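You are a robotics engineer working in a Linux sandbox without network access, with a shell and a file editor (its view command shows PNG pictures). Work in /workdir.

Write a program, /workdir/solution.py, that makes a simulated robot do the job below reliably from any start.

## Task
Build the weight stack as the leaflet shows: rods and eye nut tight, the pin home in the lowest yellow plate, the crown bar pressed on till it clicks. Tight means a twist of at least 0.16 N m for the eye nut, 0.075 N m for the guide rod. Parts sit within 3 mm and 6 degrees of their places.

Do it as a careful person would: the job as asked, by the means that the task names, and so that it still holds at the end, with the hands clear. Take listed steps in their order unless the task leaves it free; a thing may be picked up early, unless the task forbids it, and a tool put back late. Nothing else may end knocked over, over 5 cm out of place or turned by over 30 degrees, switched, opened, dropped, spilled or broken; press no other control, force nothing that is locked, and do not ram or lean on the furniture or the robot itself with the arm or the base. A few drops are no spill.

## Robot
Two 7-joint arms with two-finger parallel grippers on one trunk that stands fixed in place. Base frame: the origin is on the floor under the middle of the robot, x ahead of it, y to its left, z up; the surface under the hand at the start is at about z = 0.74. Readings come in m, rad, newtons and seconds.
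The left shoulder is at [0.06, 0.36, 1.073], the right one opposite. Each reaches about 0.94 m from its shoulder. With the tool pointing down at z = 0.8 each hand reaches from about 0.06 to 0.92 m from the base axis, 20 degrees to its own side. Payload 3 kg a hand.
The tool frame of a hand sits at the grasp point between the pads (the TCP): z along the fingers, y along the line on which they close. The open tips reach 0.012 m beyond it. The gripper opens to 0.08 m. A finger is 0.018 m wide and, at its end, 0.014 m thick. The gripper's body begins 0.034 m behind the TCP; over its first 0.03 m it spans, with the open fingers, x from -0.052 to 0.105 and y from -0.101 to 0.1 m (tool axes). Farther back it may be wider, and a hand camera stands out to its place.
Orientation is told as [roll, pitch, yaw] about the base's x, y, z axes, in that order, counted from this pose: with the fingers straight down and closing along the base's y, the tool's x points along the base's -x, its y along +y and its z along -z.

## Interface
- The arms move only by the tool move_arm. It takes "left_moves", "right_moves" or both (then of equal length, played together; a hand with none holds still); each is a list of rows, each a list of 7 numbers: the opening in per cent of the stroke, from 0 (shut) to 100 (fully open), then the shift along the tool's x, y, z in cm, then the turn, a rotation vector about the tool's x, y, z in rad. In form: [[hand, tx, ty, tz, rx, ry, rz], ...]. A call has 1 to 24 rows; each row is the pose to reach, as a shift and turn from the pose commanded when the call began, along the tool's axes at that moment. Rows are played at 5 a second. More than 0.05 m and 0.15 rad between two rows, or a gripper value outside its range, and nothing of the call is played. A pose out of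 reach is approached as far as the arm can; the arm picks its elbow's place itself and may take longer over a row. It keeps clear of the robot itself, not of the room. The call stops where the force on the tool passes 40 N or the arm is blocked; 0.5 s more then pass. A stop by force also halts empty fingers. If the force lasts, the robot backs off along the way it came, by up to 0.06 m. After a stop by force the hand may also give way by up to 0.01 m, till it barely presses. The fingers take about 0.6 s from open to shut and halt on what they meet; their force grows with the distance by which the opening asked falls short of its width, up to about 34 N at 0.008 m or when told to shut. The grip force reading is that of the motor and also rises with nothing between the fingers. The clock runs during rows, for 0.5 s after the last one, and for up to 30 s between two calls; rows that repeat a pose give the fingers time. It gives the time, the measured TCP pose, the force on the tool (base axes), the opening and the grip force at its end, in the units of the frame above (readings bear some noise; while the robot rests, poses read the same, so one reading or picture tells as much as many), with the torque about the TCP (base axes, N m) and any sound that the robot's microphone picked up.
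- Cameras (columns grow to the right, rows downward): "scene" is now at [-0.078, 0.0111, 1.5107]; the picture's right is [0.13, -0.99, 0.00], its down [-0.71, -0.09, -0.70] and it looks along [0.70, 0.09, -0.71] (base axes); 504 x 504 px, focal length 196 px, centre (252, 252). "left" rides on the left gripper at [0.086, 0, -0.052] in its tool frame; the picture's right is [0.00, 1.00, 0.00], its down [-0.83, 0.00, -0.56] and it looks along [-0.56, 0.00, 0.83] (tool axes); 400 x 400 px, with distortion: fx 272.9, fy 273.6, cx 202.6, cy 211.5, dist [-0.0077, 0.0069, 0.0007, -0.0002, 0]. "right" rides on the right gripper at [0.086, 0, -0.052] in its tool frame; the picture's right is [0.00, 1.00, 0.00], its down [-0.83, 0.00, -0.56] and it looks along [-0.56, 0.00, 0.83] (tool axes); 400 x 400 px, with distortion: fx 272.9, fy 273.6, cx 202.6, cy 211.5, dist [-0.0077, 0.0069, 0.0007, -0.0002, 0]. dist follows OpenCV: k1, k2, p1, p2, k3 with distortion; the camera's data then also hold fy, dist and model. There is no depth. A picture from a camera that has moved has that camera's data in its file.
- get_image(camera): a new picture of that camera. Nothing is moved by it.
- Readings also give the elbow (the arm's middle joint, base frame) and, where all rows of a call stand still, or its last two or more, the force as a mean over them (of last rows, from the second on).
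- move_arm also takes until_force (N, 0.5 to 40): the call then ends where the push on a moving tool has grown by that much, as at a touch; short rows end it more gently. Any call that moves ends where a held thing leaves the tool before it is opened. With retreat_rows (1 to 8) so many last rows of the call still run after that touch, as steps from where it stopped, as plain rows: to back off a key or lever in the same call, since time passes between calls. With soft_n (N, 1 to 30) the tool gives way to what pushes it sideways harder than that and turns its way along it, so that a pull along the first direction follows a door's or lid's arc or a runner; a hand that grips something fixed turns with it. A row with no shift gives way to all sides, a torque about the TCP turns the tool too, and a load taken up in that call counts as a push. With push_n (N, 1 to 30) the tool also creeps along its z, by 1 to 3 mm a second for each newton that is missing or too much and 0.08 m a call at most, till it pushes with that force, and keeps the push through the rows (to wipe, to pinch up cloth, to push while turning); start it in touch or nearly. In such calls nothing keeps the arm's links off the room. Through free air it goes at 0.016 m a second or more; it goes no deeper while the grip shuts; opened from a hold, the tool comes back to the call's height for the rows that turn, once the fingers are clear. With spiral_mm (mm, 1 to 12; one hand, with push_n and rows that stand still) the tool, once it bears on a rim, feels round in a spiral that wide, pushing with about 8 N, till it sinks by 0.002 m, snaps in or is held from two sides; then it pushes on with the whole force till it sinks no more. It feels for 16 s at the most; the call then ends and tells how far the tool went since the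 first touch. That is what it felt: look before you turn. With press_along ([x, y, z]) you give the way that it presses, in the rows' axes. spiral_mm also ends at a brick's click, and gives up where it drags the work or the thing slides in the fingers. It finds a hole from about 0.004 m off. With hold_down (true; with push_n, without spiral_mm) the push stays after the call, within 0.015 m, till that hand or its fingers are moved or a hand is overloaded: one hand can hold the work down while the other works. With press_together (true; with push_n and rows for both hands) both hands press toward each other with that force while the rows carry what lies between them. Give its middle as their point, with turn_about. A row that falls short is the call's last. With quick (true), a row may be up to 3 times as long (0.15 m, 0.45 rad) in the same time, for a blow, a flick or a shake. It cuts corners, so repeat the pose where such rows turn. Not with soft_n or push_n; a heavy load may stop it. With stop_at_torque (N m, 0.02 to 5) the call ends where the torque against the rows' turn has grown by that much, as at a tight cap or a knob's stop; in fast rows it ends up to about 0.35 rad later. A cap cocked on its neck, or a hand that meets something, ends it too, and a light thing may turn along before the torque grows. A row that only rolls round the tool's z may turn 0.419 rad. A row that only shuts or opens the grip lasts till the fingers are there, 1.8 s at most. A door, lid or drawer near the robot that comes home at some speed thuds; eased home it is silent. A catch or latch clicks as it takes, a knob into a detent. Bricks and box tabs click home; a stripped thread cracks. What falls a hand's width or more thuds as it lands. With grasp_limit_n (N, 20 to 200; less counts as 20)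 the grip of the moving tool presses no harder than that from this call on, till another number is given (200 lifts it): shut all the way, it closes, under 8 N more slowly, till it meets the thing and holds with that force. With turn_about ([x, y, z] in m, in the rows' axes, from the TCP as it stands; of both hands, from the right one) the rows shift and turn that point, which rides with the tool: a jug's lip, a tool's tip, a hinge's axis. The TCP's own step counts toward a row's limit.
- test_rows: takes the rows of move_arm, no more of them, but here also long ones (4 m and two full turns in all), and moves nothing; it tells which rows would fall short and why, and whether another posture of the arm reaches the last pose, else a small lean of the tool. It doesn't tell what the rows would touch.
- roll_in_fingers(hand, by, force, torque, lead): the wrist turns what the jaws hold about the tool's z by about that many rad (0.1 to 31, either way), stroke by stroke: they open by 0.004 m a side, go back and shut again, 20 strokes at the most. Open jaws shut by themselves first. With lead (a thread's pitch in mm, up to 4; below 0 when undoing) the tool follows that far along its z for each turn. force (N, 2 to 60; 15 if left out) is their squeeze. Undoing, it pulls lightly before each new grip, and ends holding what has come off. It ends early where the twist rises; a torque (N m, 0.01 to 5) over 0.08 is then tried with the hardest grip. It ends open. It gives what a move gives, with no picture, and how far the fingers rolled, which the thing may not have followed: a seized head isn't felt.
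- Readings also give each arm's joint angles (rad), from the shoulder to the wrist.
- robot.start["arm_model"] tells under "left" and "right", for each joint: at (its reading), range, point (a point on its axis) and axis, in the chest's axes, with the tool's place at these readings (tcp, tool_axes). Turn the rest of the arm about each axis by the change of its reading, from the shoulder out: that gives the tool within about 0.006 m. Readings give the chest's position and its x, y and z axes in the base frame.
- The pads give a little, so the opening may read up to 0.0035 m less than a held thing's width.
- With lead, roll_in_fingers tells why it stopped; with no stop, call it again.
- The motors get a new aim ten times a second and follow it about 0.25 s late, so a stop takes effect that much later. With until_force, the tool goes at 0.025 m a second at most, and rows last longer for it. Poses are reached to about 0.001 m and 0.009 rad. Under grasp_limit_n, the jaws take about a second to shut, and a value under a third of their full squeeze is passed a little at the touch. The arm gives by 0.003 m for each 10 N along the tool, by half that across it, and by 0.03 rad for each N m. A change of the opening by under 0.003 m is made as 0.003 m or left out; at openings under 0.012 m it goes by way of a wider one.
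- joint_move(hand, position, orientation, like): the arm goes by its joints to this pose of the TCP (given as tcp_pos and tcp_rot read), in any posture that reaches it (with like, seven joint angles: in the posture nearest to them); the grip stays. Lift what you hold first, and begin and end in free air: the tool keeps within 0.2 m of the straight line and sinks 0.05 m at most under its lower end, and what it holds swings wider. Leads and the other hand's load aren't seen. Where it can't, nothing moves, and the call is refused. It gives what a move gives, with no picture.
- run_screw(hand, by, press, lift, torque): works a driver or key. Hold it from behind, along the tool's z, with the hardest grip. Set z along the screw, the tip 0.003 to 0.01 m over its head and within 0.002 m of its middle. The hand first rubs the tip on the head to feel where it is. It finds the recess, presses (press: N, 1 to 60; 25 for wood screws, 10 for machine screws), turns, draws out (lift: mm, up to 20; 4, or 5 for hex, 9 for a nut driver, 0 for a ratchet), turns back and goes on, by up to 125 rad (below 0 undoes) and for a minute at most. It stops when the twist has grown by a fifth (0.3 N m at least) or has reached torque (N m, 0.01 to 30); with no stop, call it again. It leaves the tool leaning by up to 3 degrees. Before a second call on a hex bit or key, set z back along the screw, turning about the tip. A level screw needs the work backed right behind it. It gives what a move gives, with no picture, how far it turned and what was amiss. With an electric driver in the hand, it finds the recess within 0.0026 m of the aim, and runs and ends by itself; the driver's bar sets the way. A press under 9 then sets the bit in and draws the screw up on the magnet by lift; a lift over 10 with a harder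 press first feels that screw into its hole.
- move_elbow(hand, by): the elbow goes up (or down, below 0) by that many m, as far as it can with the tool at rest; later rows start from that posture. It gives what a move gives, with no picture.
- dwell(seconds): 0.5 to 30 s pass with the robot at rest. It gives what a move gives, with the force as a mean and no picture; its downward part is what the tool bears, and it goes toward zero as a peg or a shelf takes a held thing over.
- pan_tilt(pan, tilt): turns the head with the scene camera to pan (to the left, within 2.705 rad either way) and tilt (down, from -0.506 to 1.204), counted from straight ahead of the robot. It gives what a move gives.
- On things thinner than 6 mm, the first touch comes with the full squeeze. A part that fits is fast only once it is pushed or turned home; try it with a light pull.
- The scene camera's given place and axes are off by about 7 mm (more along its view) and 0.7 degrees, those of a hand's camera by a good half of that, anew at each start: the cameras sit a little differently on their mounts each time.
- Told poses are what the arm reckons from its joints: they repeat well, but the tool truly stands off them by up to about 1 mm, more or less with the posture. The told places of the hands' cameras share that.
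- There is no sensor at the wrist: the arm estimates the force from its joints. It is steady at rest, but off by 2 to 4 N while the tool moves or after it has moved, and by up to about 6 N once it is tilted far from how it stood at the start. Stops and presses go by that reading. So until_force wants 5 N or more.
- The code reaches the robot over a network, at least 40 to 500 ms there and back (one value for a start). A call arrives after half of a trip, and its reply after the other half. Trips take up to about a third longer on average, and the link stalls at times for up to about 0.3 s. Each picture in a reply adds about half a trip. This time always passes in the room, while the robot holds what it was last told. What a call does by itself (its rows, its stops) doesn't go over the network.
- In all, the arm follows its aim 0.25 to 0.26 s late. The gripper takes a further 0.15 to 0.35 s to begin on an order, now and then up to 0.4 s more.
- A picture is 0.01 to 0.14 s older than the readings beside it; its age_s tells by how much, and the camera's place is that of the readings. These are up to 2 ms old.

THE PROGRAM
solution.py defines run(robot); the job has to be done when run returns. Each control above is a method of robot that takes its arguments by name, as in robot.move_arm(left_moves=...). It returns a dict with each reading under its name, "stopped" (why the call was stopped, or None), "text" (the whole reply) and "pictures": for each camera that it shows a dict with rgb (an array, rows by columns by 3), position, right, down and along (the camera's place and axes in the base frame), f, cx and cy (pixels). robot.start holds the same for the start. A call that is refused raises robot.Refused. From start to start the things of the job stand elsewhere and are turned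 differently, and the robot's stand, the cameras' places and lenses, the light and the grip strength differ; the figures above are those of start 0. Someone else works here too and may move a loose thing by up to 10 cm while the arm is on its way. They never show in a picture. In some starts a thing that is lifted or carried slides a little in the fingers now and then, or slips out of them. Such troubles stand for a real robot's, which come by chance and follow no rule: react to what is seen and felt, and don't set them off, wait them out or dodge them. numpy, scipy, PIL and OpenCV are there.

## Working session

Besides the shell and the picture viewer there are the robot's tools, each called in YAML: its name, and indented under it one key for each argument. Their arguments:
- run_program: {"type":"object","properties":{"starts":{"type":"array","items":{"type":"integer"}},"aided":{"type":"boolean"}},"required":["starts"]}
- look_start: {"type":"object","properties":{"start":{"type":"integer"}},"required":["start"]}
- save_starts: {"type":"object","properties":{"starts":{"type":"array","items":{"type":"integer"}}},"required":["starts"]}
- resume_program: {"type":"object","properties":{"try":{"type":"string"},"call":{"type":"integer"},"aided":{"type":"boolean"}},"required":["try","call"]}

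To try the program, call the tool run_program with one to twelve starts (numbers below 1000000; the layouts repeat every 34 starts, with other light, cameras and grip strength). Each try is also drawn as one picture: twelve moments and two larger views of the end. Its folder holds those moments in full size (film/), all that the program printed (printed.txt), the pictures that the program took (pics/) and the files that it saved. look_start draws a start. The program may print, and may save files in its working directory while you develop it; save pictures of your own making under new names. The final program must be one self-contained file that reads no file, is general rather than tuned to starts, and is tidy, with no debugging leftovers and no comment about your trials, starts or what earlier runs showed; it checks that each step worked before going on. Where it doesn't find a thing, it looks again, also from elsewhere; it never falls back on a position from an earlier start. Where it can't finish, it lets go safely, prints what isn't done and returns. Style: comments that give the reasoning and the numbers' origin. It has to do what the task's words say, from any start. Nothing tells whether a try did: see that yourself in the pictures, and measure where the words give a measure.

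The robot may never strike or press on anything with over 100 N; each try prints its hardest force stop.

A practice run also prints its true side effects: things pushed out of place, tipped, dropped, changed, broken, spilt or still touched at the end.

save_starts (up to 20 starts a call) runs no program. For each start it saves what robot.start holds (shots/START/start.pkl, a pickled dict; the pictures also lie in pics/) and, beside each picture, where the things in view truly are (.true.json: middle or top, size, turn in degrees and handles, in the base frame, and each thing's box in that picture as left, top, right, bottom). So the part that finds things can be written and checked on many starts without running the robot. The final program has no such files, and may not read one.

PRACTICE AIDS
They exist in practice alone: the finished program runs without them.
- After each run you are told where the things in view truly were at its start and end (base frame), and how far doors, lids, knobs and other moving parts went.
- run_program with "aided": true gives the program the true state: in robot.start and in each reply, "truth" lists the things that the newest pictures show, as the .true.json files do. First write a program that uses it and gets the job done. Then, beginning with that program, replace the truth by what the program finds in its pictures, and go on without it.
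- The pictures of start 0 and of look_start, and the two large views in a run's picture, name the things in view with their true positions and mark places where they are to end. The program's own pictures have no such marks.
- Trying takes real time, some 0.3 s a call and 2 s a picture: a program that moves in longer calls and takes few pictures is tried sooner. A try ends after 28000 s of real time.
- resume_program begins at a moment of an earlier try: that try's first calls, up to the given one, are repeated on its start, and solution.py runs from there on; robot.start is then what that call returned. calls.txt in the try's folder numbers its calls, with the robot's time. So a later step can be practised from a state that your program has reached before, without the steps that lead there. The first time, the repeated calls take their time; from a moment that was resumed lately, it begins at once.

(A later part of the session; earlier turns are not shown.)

```bash
cd /workdir; ls; wc -l src/*; cat mk.sh; cat extra.py
```

```text
__pycache__
dbg.py
dev.py
exp1.py
exp2.py
exp3.py
exp4.py
exp5.py
exp6.py
exp7.py
exp8.py
exp9.py
extra.py
fix0.pkl
geo0.py
geo1.py
geo2.py
geo3.py
geo4.py
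geo5.py
geo6.py
h0.py
lg.sh
mk.sh
mkexp.sh
mont.py
pics
runs
shots
show.py
sim.py
solution.py
src
start0
tmp
tools.py
w0.py
    84 src/a_geometry.py
   217 src/b_parts.py
   249 src/c_vision.py
   157 src/d_kinematics.py
   168 src/e_arm.py
   107 src/f_motion.py
   300 src/g_finding.py
   166 src/h_planning.py
   209 src/i_bench.py
   215 src/j_handling.py
   111 src/k_fitting.py
   408 src/l_steps.py
  2391 total
#!/bin/bash
# ./mk.sh [run checkpoint [stop]]  -> dev solution.py
cd /workdir; R=None
if [ -n "$1" ] && [ "$1" != "-" ]; then F=$(ls -d /workdir/runs/$1*/ck$(printf %02d $2).pkl); R="'$F'"; python3 -c "import pickle;d=pickle.load(open('$F','rb'));print('try','$F'.split('/')[3],'call',d['call'],'step',d['step'])"; fi
(cat src/*.py dbg.py; echo "RESUME=$R"; echo "STOP=${3:-99}"; cat extra.py 2>/dev/null) > solution.py; python3 -m py_compile solution.py
def exp(b):
    b.things.remove(b.loose('rod')[0])
    b.left.jaws(0.08); b.left.by(0.08*EZ)
    b.overview()
    p=np.array([.729,.207,.757]); d=np.array([np.sin(np.radians(77)),np.cos(np.radians(77)),0])
    b.look_round(p,0.3,3)
    for e in(-1,1):
        b.look_round(p+e*0.115*d,0.14,2)
    return 99
```

```bash
cd /workdir; cat src/a_geometry.py src/b_parts.py src/c_vision.py
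```

```text
import copy
import functools
import heapq
import itertools

import cv2
import numpy as np
from scipy.spatial.transform import Rotation

# ----------------------------------------------------------------------------------------------
# Poses are 4 x 4 matrices. Lengths are metres, angles radians.
# ----------------------------------------------------------------------------------------------
MM = 0.001
EX, EY, EZ = np.eye(3)
DOWN = np.diag([-1.0, 1.0, -1.0])  # the tool's axes at roll = pitch = yaw = 0


def pose(p=(0, 0, 0), R=None):
    T = np.eye(4)
    T[:3, 3] = p
    if R is not None:
        T[:3, :3] = R
    return T


def rot(vector):
    return cv2.Rodrigues(np.array(vector, float))[0]


def rotvec(R):
    return Rotation.from_matrix(R[:3, :3]).as_rotvec()


def shift(x=0.0, y=0.0, z=0.0):
    return pose((x, y, z))


def turn(x=0.0, y=0.0, z=0.0):
    return pose(R=rot((x, y, z)))


def inv(T):
    return pose(-T[:3, :3].T @ T[:3, 3], T[:3, :3].T)


def apply(T, points):
    return np.asarray(points, float) @ T[:3, :3].T + T[:3, 3]


def unit(v):
    v = np.asarray(v, float)
    return v / np.maximum(np.linalg.norm(v, axis=-1, keepdims=True), 1e-12)


def norm(v):
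    return float(np.linalg.norm(v))


def wrap(angle, period=2 * np.pi):
    return (angle + period / 2) % period - period / 2


def flat(x, y, z, yaw=0.0):
    return pose((x, y, z), rot(yaw * EZ))


def yaw_of(T):
    return float(np.arctan2(T[1, 0], T[0, 0]))


def frame(p, z, x_hint):
    """The pose at p with the given z axis and its x axis as near to x_hint as may be."""
    z = unit(z)
    y = unit(np.cross(z, x_hint))
    return pose(p, np.column_stack([np.cross(y, z), y, z]))


def tool_pose(p, yaw=0.0, pitch=0.0, roll=0.0):
    return pose(p, rot(yaw * EZ) @ rot(pitch * EY) @ rot(roll * EX) @ DOWN)


def nudge(T, d):
    """T moved by d[:3] and turned by d[3:], both in its own axes."""
    return T @ pose(d[:3], rot(d[3:]))
# ----------------------------------------------------------------------------------------------
# The parts. Sizes were measured by fitting these models to pictures from several sides.
# ----------------------------------------------------------------------------------------------
class Solid:
    """A convex box or cylinder (about its z) in a part's frame: hides edges, and is an obstacle."""

    def __init__(self, T, half, round_=False):
        self.T, self.half, self.round = T, np.array(half, float), round_

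    def moved(self, T):
        return Solid(T @ self.T, self.half, self.round)

    def distance(self, points):
        q = np.abs(apply(inv(self.T), points))
        if self.round:
            d = np.stack([np.hypot(q[..., 0], q[..., 1]) - self.half[0], q[..., 2] - self.half[2]], -1)
        else:
            d = q - self.half
        return np.linalg.norm(np.maximum(d, 0), axis=-1) + np.minimum(d.max(-1), 0)

    def hides(self, eye, points, grow):
        """Whether the sight lines from eye to the points pass through the solid grown by `grow`."""
        back = inv(self.T)
        o = apply(back, eye)
        d = apply(back, points) - o
        d[np.abs(d) < 1e-9] = 1e-9
        half = self.half + grow
        a, b = (-half - o) / d, (half - o) / d
        near, far = np.minimum(a, b).max(-1), np.maximum(a, b).min(-1)
        if self.round:
            A, B = (d[:, :2] ** 2).sum(-1), d[:, :2] @ o[:2]
            disc = B * B - A * (o[:2] @ o[:2] - half[0] ** 2)
            root = np.sqrt(np.maximum(disc, 0))
            near = np.maximum(near, (-B - root) / A)
            far = np.where(disc > 0, np.minimum(far, (-B + root) / A), -1)
        return (far > np.maximum(near, 0)) & (near < 1)


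def box(size, centre=(0, 0, 0)):
    return Solid(pose(centre), np.array(size) / 2)


def cylinder(radius, z0, z1, x=0.0, y=0.0):
    return Solid(shift(x, y, (z0 + z1) / 2), (radius, radius, abs(z1 - z0) / 2), True)


# An edge list is an array of rows: point (3), tangent (3), weight.
def line(a, b, n, weight=1.0):
    a, b = np.array(a, float), np.array(b, float)
    t = (np.arange(n)[:, None] + 0.5) / n
    return np.hstack([a + (b - a) * t, np.tile(unit(b - a), (n, 1)), np.full((n, 1), weight)])


def circle(centre, radius, n, u=EX, v=EY, weight=1.0):
    a = (np.arange(n)[:, None] + 0.5) * 2 * np.pi / n
    return np.hstack([centre + radius * (np.cos(a) * u + np.sin(a) * v),
                      np.cos(a) * v - np.sin(a) * u, np.full((n, 1), weight)])


def box_edges(size, eye, step, weight=1.0):
    """Edges of the faces turned to the eye; a face seen nearly edge-on gives no clean second edge."""
    half = np.array(size) / 2
    out = []
    for k in range(3):
        i, j = (k + 1) % 3, (k + 2) % 3
        for si, sj in itertools.product((-1, 1), repeat=2):
            a = np.zeros(3)
            a[i], a[j] = si * half[i], sj * half[j]
            sight = unit(eye - a)
            facing = np.array([si * sight[i], sj * sight[j]])
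            if facing.max() > 0.1 and size[k] > 1.5 * step:
                e = np.eye(3)[k] * (half[k] - 1.5 * MM)
                out.append(line(a - e, a + e, int(size[k] / step), weight))
    return out


def outline(radius, z0, z1, eye, n, weight=1.0):
    """The two straight outline edges of a cylinder about z."""
    far = max(np.hypot(eye[0], eye[1]), radius * 1.01)
    mid, half = np.arctan2(eye[1], eye[0]), np.arccos(radius / far)
    sides = [radius * np.array([np.cos(a), np.sin(a), 0]) for a in (mid - half, mid + half)]
    return [line(s + z0 * EZ, s + z1 * EZ, n, weight) for s in sides]


def rim(radius, z, eye, n, side, weight=1.0):
    """The arc of a cylinder's end rim (side +1: its upper end) that lies on the outline."""
    c = circle(z * EZ, radius, n, weight=weight)
    wall_seen = (c[:, :2] * (eye[:2] - c[:, :2])).sum(-1) > 0
    end_seen = side * (eye[2] - z) > 0
    return c[wall_seen != end_seen]


class Bar:
    """A flat bar with holes through it, x along its length; the origin is its middle."""

    def __init__(self, size, holes, cross_hole=None, step=5 * MM):
        self.size, self.holes, self.cross_hole, self.step = np.array(size), holes, cross_hole, step
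        self.solids = [box(size)]

    def edges(self, eye):
        out = box_edges(self.size, eye, self.step)
        top = np.sign(eye[2]) * self.size[2] / 2
        if abs(eye[2]) - abs(top) > 0.2 * norm(eye):
            out += [circle((x, 0, top), r, 20) for x, r in self.holes]
        side = np.sign(eye[1]) * self.size[1] / 2
        if self.cross_hole and abs(eye[1]) - abs(side) > 0.4 * norm(eye):
            out.append(circle((0, side, 0), self.cross_hole, 12, EX, EZ))
        return np.vstack(out) if out else np.zeros((0, 7))


class Base(Bar):
    """The foot plate: x along the line of the rods, the yellow FRONT stripe on its -y side."""

    def edges(self, eye):
        y, z = STRIPE - self.size[1] / 2, self.size[2] / 2
        return np.vstack([super().edges(eye), line((-0.095, y, z), (0.095, y, z), 20)])


class Turned:
    """A part turned about its z, from (radius, z0, z1) steps, each end chamfered or not."""

    def __init__(self, steps, rims, faces=(), step=3 * MM):
        self.steps, self.rims, self.faces, self.step = steps, rims, faces, step
        self.solids = [cylinder(*s) for s in steps]

    def edges(self, eye):
        out = []
        for radius, z0, z1 in self.steps:
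            n = int(np.clip((z1 - z0) / self.step, 3, 30))
            out += outline(radius, z0 + 1.5 * MM, z1 - 1.5 * MM, eye, n)
        out += [rim(r, z, eye, n, side) for r, z, side, n in self.rims]
        out += [circle(z * EZ, r, n, weight=w) for r, z, side, n, w in self.faces
                if side * (eye[2] - z) > 0.2 * norm(eye - z * EZ)]
        return np.vstack(out)


PITCH = 45 * MM  # from the stack's middle to each guide rod
STRIPE = 5 * MM
BASE = Base((0.200, 0.110, 0.018), [(-PITCH, 4.2 * MM), (PITCH, 4.2 * MM)], step=8 * MM)
PLATE = Bar((0.130, 0.036, 0.012), [(-PITCH, 6.4 * MM), (0, 6.4 * MM), (PITCH, 6.4 * MM)], 3 * MM)
CROWN = Bar((0.140, 0.032, 0.012), [(-PITCH, 4.45 * MM), (0, 4.9 * MM), (PITCH, 4.45 * MM)])
# The rod's origin is its top: spigot, shaft, threaded stud.
ROD_LENGTH = 0.243
ROD = Turned([(4 * MM, -0.012, 0), (6 * MM, -0.232, -0.012), (4 * MM, -ROD_LENGTH, -0.232)],
             [(3.3 * MM, 0, 1, 16), (5.4 * MM, -0.0122, 1, 20)], step=2.5 * MM)
ROD_TOP = Turned([(4 * MM, -0.012, 0), (6 * MM, -0.06, -0.012)], ROD.rims, step=2 * MM)
BUFFER = Turned([(0.015, -0.007, 0.007)], [(0.0145, 0.0062, 1, 40), (0.0145, -0.0062, -1, 40)],
                [(6.4 * MM, 0.0066, 1, 20, 0.7), (6.4 * MM, -0.0066, -1, 20, 0.7)])


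class Group:
    """Several of the shapes above, each at its place in one part's frame."""

    def __init__(self, *members):
        self.members = members
        self.solids = [s.moved(T) for shape, T in members for s in shape.solids]

    def edges(self, eye):
        out = []
        for shape, T in self.members:
            e = shape.edges(apply(inv(T), eye))
            out.append(np.hstack([apply(T, e[:, :3]), e[:, 3:6] @ T[:3, :3].T, e[:, 6:]]))
        return np.vstack(out)


class Ring:
    """A ring of round wire in its frame's x-z plane."""

    def __init__(self, radius, wire):
        self.radius, self.wire = radius, wire
        self.solids = []

    def edges(self, eye):
        c = circle(np.zeros(3), self.radius, 32, EX, EZ)
        c = c[c[:, 2] > -0.7 * self.radius]  # the foot of the ring runs into the collar
        aside = self.wire * unit(np.cross(c[:, 3:6], eye - c[:, :3]))
        return np.vstack([np.hstack([c[:, :3] + s * aside, c[:, 3:]]) for s in (-1, 1)])


HERE = np.eye(4)
# The head plate's origin is the middle of its plate; the stud stands on it, the stem hangs from it.
HEAD = Group((Bar((0.130, 0.036, 0.014), [(-PITCH, 6.4 * MM), (PITCH, 6.4 * MM)]), HERE),
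             (Turned([(4 * MM, 0.007, 0.019)], [(3.3 * MM, 0.019, 1, 12)]), HERE),
             (Turned([(6 * MM, -0.131, -0.007)], []), HERE))
# The two fixtures stand with their origins on the table.
STAND = Group((Turned([(0.0115, 0.02, 0.129)], []), HERE))
STAND.solids += [box((0.044, 0.044, 0.014), (0, 0, 0.007)), box((0.084, 0.024, 0.008), (0, 0, 0.004))]
HOLDER = Group((Bar((0.100, 0.036, 0.060), [(-0.030, 7 * MM), (0.030, 7 * MM)]), shift(z=0.03)))
HOLDER.solids.append(box((0.140, 0.024, 0.008), (0, 0, 0.004)))
RACKED = [shift(x=x, z=0.255) for x in (-0.030, 0.030)]  # where the rods stand in their holder
PERCHED = shift(z=0.136)  # where the head plate rests in its stand
# Tipped by 64.5 degrees it stands on one end and the tip of its stem, and a hand can let go of it.
TRIPOD = shift(z=0.0617) @ turn(y=np.radians(64.5))
FULL_STAND = Group((STAND, HERE), (HEAD, PERCHED))
FULL_HOLDER = Group((HOLDER, HERE), *[(ROD, T) for T in RACKED])
# The pin's frame is as it lies, like the bars': z up, x from the middle of its knob to its tip.
PIN_TIP = 0.051
PIN = Group((Turned([(0.0105, -0.011, 0.011), (2.4 * MM, 0.011, PIN_TIP)],
                    [(0.0102, 0.011, 1, 24), (0.0102, -0.011, -1, 24)]), turn(y=np.pi / 2)))
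# The nut's origin is the middle of its collar, z toward the ring, y square to the ring's plane.
COLLAR, RING_AT = 0.007, 0.023
NUT = Group((Turned([(0.010, -COLLAR, COLLAR)], [(9.7 * MM, -COLLAR, -1, 24)], [(4 * MM, -COLLAR, -1, 12, 1.0)]), HERE),
            (Ring(0.013, 3 * MM), shift(z=RING_AT)))
NUT.bulk = NUT.solids + [box((0.032, 0.006, 0.032), (0, 0, RING_AT))]
# It stands on its collar, or lies on collar and ring, tipped by 104 degrees.
NUT_RESTS = [shift(z=COLLAR), shift(z=0.0114) @ turn(x=np.radians(104))]

# Where the leaflet puts each part, in the base plate's frame.
ROD_PLACES = [shift(x, 0, 0.241) for x in (PITCH, -PITCH)]
LOW_BUFFERS = [shift(x, 0, 0.016) for x in (PITCH, -PITCH)]
COLOURS = ["red"] * 4 + ["yellow"] * 3 + ["green"] * 3
PLATE_PLACES = [shift(z=0.029 + 0.012 * k) for k in range(10)]
HEAD_PLACE = shift(z=0.150)
PIN_PLACE = PLATE_PLACES[COLOURS.index("yellow")] @ shift(y=-0.029) @ turn(z=np.pi / 2)
NUT_PLACE = shift(z=0.157 + COLLAR)
HIGH_BUFFERS = [shift(x, 0, 0.164) for x in (PITCH, -PITCH)]
CROWN_PLACE = shift(z=0.235)
# ----------------------------------------------------------------------------------------------
# Pictures, and fitting the drawn edges of a part to them
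# ----------------------------------------------------------------------------------------------
MOUNT = pose((0.0864, 0, -0.0521), rot((-0.4676, -0.4676, 1.5196)))  # a hand's camera in its tool frame


class View:
    """A hand camera's picture and pose; `fix` corrects the told pose for the mount's error."""

    def __init__(self, picture, opening, bias, fix):
        self.rgb = np.ascontiguousarray(picture["rgb"])
        self.img = cv2.GaussianBlur(self.rgb.astype(np.float32), (0, 0), 0.6)
        axes = np.column_stack([picture["right"], picture["down"], picture["along"]])
        self.told = pose(picture["position"] + bias, Rotation.from_matrix(axes).as_matrix())
        self.cam, self.tool = self.told @ fix, self.told @ inv(MOUNT)
        self.opening = opening
        self.wood, self.classes = None, None
        self.f = np.array([picture["f"], picture.get("fy", picture["f"])], float)
        self.c = np.array([picture["cx"], picture["cy"]], float)
        self.dist = np.array(picture.get("dist", np.zeros(5)), float)
        self.size = np.array(self.rgb.shape[1::-1])

    @property
    def eye(self):
        return self.cam[:3, 3]

    def project(self, points, cam=None):
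        cam = self.cam if cam is None else cam
        q = (np.asarray(points, float) - cam[:3, 3]) @ cam[:3, :3]
        depth = np.maximum(q[..., 2], 1e-3)
        x, y = np.clip(q[..., 0] / depth, -3, 3), np.clip(q[..., 1] / depth, -3, 3)
        k1, k2, p1, p2, k3 = self.dist
        r2 = np.minimum(x * x + y * y, 2.0)
        radial = 1 + r2 * (k1 + r2 * (k2 + r2 * k3))
        u = x * radial + 2 * p1 * x * y + p2 * (r2 + 2 * x * x)
        v = y * radial + p1 * (r2 + 2 * y * y) + 2 * p2 * x * y
        return np.stack([u, v], -1) * self.f + self.c

    def inside(self, uv, margin=2):
        return ((uv >= margin) & (uv <= self.size - 1 - margin)).all(-1)

    def sample(self, uv, img=None):
        """Bilinear samples at any array of pixel places."""
        img = self.img if img is None else img
        points = uv.reshape(-1, 2).astype(np.float32)
        rows = np.pad(points, ((0, -len(points) % 256), (0, 0))).reshape(-1, 256, 2)
        out = cv2.remap(img, rows, None, cv2.INTER_LINEAR, borderMode=cv2.BORDER_REPLICATE)
        return out.reshape(-1, *img.shape[2:])[:len(points)].reshape(uv.shape[:-1] + img.shape[2:])

    def rays(self, uv):
        q = (np.asarray(uv, float) - self.c) / self.f
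        k1, k2 = self.dist[:2]
        r2 = (q * q).sum(-1, keepdims=True)
        q = q / (1 + r2 * (k1 + r2 * k2))
        return unit(np.concatenate([q, np.ones_like(r2)], -1) @ self.cam[:3, :3].T)

    def on_level(self, uv, z):
        d = self.rays(uv)
        return self.eye + d * ((z - self.eye[2]) / np.minimum(d[..., 2], -1e-3))[..., None]

    def fingers(self):
        return [s.moved(self.tool) for s in finger_solids(self.opening)]

    def sees(self, points, solids=()):
        seen = self.inside(self.project(points), 4)
        seen &= (points - self.eye) @ self.cam[:3, 2] > 0.02
        for solid in self.fingers() + list(solids):
            seen &= ~solid.hides(self.eye, points, 1.5 * MM)
        return seen


def finger_solids(opening):
    """Each finger as its pad and the slanting shank behind it, in the tool's frame."""
    out = []
    for s in (-1, 1):
        out.append(box((0.018, 0.014, 0.021), (0, s * (opening / 2 + 0.007), 0.0015)))
        out.append(box((0.020, 0.024, 0.028), (0, s * (opening / 2 + 0.0155), -0.022)))
    return out


def visible_edges(part, T, view, solids=()):
    edges = part.edges(apply(inv(T), view.eye))
    eye = apply(inv(T), view.eye)
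    keep = view.sees(apply(T, edges[:, :3]), solids)
    if len(part.solids) > 1:
        for solid in part.solids:
            keep &= ~solid.hides(eye, edges[:, :3], -0.7 * MM) | (np.abs(solid.distance(edges[:, :3])) < 0.8 * MM)
    return edges[keep]


def edge_places(view, T, edges):
    """Where the edges fall in the picture, and their unit normals there."""
    uv = view.project(apply(T, edges[:, :3]))
    along = unit(view.project(apply(T, edges[:, :3] + 1e-4 * edges[:, 3:6])) - uv)
    return uv, np.stack([-along[:, 1], along[:, 0]], -1)


def contrast(a, b):
    """Colour difference, relative to the brightness so that shade and sun count alike."""
    return np.linalg.norm(a - b, axis=-1) / np.sqrt((a + b).mean(-1) / 2 + 20) / 11


def find_edges(view, uv, normal, reach):
    """The offset along each normal to the best edge within reach (pixels), and its strength."""
    steps = np.arange(-np.ceil(reach * 2) - 3, np.ceil(reach * 2) + 4) / 2
    along = np.stack([normal[:, 1], -normal[:, 0]], -1)
    at = uv[:, None] + steps[None, :, None] * normal[:, None]
    profile = sum(view.sample(at + k * along[:, None]) for k in (-0.8, 0, 0.8)) / 3
    slope = np.linalg.norm(profile[:, 4:] - profile[:, :-4], axis=-1)
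    strength = contrast(profile[:, 4:], profile[:, :-4])[:, 1:-1]
    before, here, after = slope[:, :-2], slope[:, 1:-1], slope[:, 2:]
    offsets = steps[3:-3]
    peak = (here >= before) & (here > after)
    score = peak * np.sqrt(strength) * np.exp(-0.5 * (offsets / reach) ** 2)
    i, k = np.arange(len(uv)), score.argmax(1)
    bend = np.minimum(before[i, k] - 2 * here[i, k] + after[i, k], -1e-6)
    fine = np.clip(0.25 * (before[i, k] - after[i, k]) / bend, -0.25, 0.25)
    return offsets[k] + fine, strength[i, k] * peak[i, k]


class Match:
    """The edges of one part, found in one picture near where the pose T puts them."""

    def __init__(self, part, T, view, reach, solids=()):
        self.view = view
        self.edges = visible_edges(part, T, view, solids)
        self.count = len(self.edges)
        uv, self.normal = edge_places(view, T, self.edges) if self.count else (np.zeros((0, 2)),) * 2
        offset, strength = find_edges(view, uv, self.normal, reach) if self.count else (np.zeros(0),) * 2
        self.found = uv + offset[:, None] * self.normal
        self.weight = self.edges[:, 6] * np.clip((strength - 0.03) / 0.12, 0, 1)
        self.hits = float((self.edges[:, 6] * (np.abs(offset) < 1.0) * (strength > 0.06)).sum())
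        self.total = float(self.edges[:, 6].sum())

    def misfit(self, T, cam=None):
        return ((self.view.project(apply(T, self.edges[:, :3]), cam) - self.found) * self.normal).sum(-1)


def solve(misfit, weight, x, sigma, scale, rounds=3):
    """Gauss-Newton on pixel misfits with a Cauchy loss; each unknown has a prior 0 +- sigma."""
    x = np.array(x, float)
    for _ in range(rounds):
        r = misfit(x)
        J = np.column_stack([(misfit(x + 1e-5 * e) - r) / 1e-5 for e in np.eye(len(x))])
        w = weight / (1 + (r / scale) ** 2)
        prior = (0.5 / np.asarray(sigma)) ** 2  # an edge is good to about half a pixel
        H = J.T @ (J * w[:, None]) + np.diag(prior)
        x -= np.linalg.solve(H, J.T @ (w * r) + prior * x)
    return x, 0.25 * np.linalg.inv(H)


class Fit:
    """A fitted pose, the share of the part's edges found there, and the spread of the unknowns."""

    def __init__(self, T, share=0.0, count=0, spread=None):
        self.T, self.share, self.count, self.spread = T, share, count, spread


def fit(part, T0, views, sigma, reaches=(6, 4, 2.5, 1.5, 1.5), solids=()):
    """Refine the pose T0 along those of its own six axes whose sigma is not 0."""
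    sigma = np.array(sigma, float)
    free = np.flatnonzero(sigma)
    x, spread = np.zeros(len(free)), np.full(6, np.inf)

    def place(x):
        d = np.zeros(6)
        d[free] = x
        return nudge(T0, d)

    def misfit(x):
        T = place(x)
        return np.concatenate([m.misfit(T) for m in matches])

    for reach in reaches:
        matches = [Match(part, place(x), v, reach, solids) for v in views]
        weight = np.concatenate([m.weight for m in matches] + [[]])
        if len(weight) < 8:
            return Fit(T0, spread=spread)
        x, cov = solve(misfit, weight, x, sigma[free], reach / 3)
    spread = np.zeros(6)
    spread[free] = np.sqrt(np.diag(cov))
    share = sum(m.hits for m in matches) / sum(m.total for m in matches)
    return Fit(place(x), share, len(weight), spread)


def close_fit(part, T0, views, sigma, doubt, solids=()):
    """The same for a part that may be `doubt` off, however large that is in these pictures."""
    pixels = doubt * max(v.f[0] / norm(v.eye - T0[:3, 3]) for v in views)
    return fit(part, T0, views, sigma, [max(1.5, pixels * k) for k in (1, 0.7, 0.45, 0.3, 0.2, 0)], solids)


def search(part, T0, view, axes, solids=(), keep=1):
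    """The poses on a grid round T0 ({axis: offsets}) whose edges lie best on the picture's."""
    edges = visible_edges(part, T0, view, solids)
    if len(edges) < 8:
        return [T0]
    edges = edges[::max(1, len(edges) // 120)]
    _, normal = edge_places(view, T0, edges)
    grid = np.zeros((int(np.prod([len(a) for a in axes.values()])), 6))
    grid[:, list(axes)] = list(itertools.product(*axes.values()))
    turns = Rotation.from_rotvec(grid[:, 3:]).as_matrix()
    uv = view.project(apply(T0, edges[:, :3] @ turns.transpose(0, 2, 1) + grid[:, None, :3]))
    strength = contrast(view.sample(uv + 1.5 * normal), view.sample(uv - 1.5 * normal))
    score = (np.sqrt(np.minimum(strength, 0.6)) * view.inside(uv) * edges[:, 6]).sum(1)
    best = []
    for k in np.argsort(-score)[:300]:
        if all(np.abs(uv[k] - uv[j]).max() > 5 for j in best):
            best.append(k)
            if len(best) == keep:
                break
    return [nudge(T0, grid[k]) for k in best]


def span(half, step):
    n = int(np.ceil(half / step))
    return np.arange(-n, n + 1) * step


def calibrate(views, base):
    """The error of a hand camera's mount, and the base plate's pose, from views of it all round.

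    A wrong mount moves the plate differently in each view, which tells the two apart.
    """
    near = {0: span(0.014, 1.5 * MM), 1: span(0.014, 1.5 * MM)}
    for view in views:
        view.cam = view.told
    alone = [fit(BASE, search(BASE, base, v, near)[0], [v], [0.01] * 3 + [0.02] * 3) for v in views]
    good = [(v, f.T) for v, f in zip(views, alone) if f.share > 0.5]
    if len(good) < 4:
        return None

    def place(x):
        return nudge(base, (*x[6:9], 0, 0, x[9]))

    def disagreement(x):
        gaps = [inv(place(x)) @ nudge(v.told, x[:6]) @ inv(v.told) @ T - HERE for v, T in good]
        return np.concatenate([(gap[:3] * (100, 100, 100, 1000)).ravel() for gap in gaps])

    def misfit(x):
        return np.concatenate([m.misfit(place(x), nudge(m.view.told, x[:6])) for m in matches])

    sigma = [0.01] * 8 + [0.3 * MM, 0.03]  # the table's height is known
    x, _ = solve(disagreement, np.ones(12 * len(good)), np.zeros(10), sigma, 1.0, 8)
    for reach in (4, 3, 2, 1.5, 1.5):
        for view in views:
            view.cam = nudge(view.told, x[:6])
        matches = [Match(BASE, place(x), v, reach) for v in views]
        x, _ = solve(misfit, np.concatenate([m.weight for m in matches]), x, sigma, reach / 3)
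    return nudge(HERE, x[:6]), Fit(place(x), sum(m.hits for m in matches) / sum(m.total for m in matches))
```

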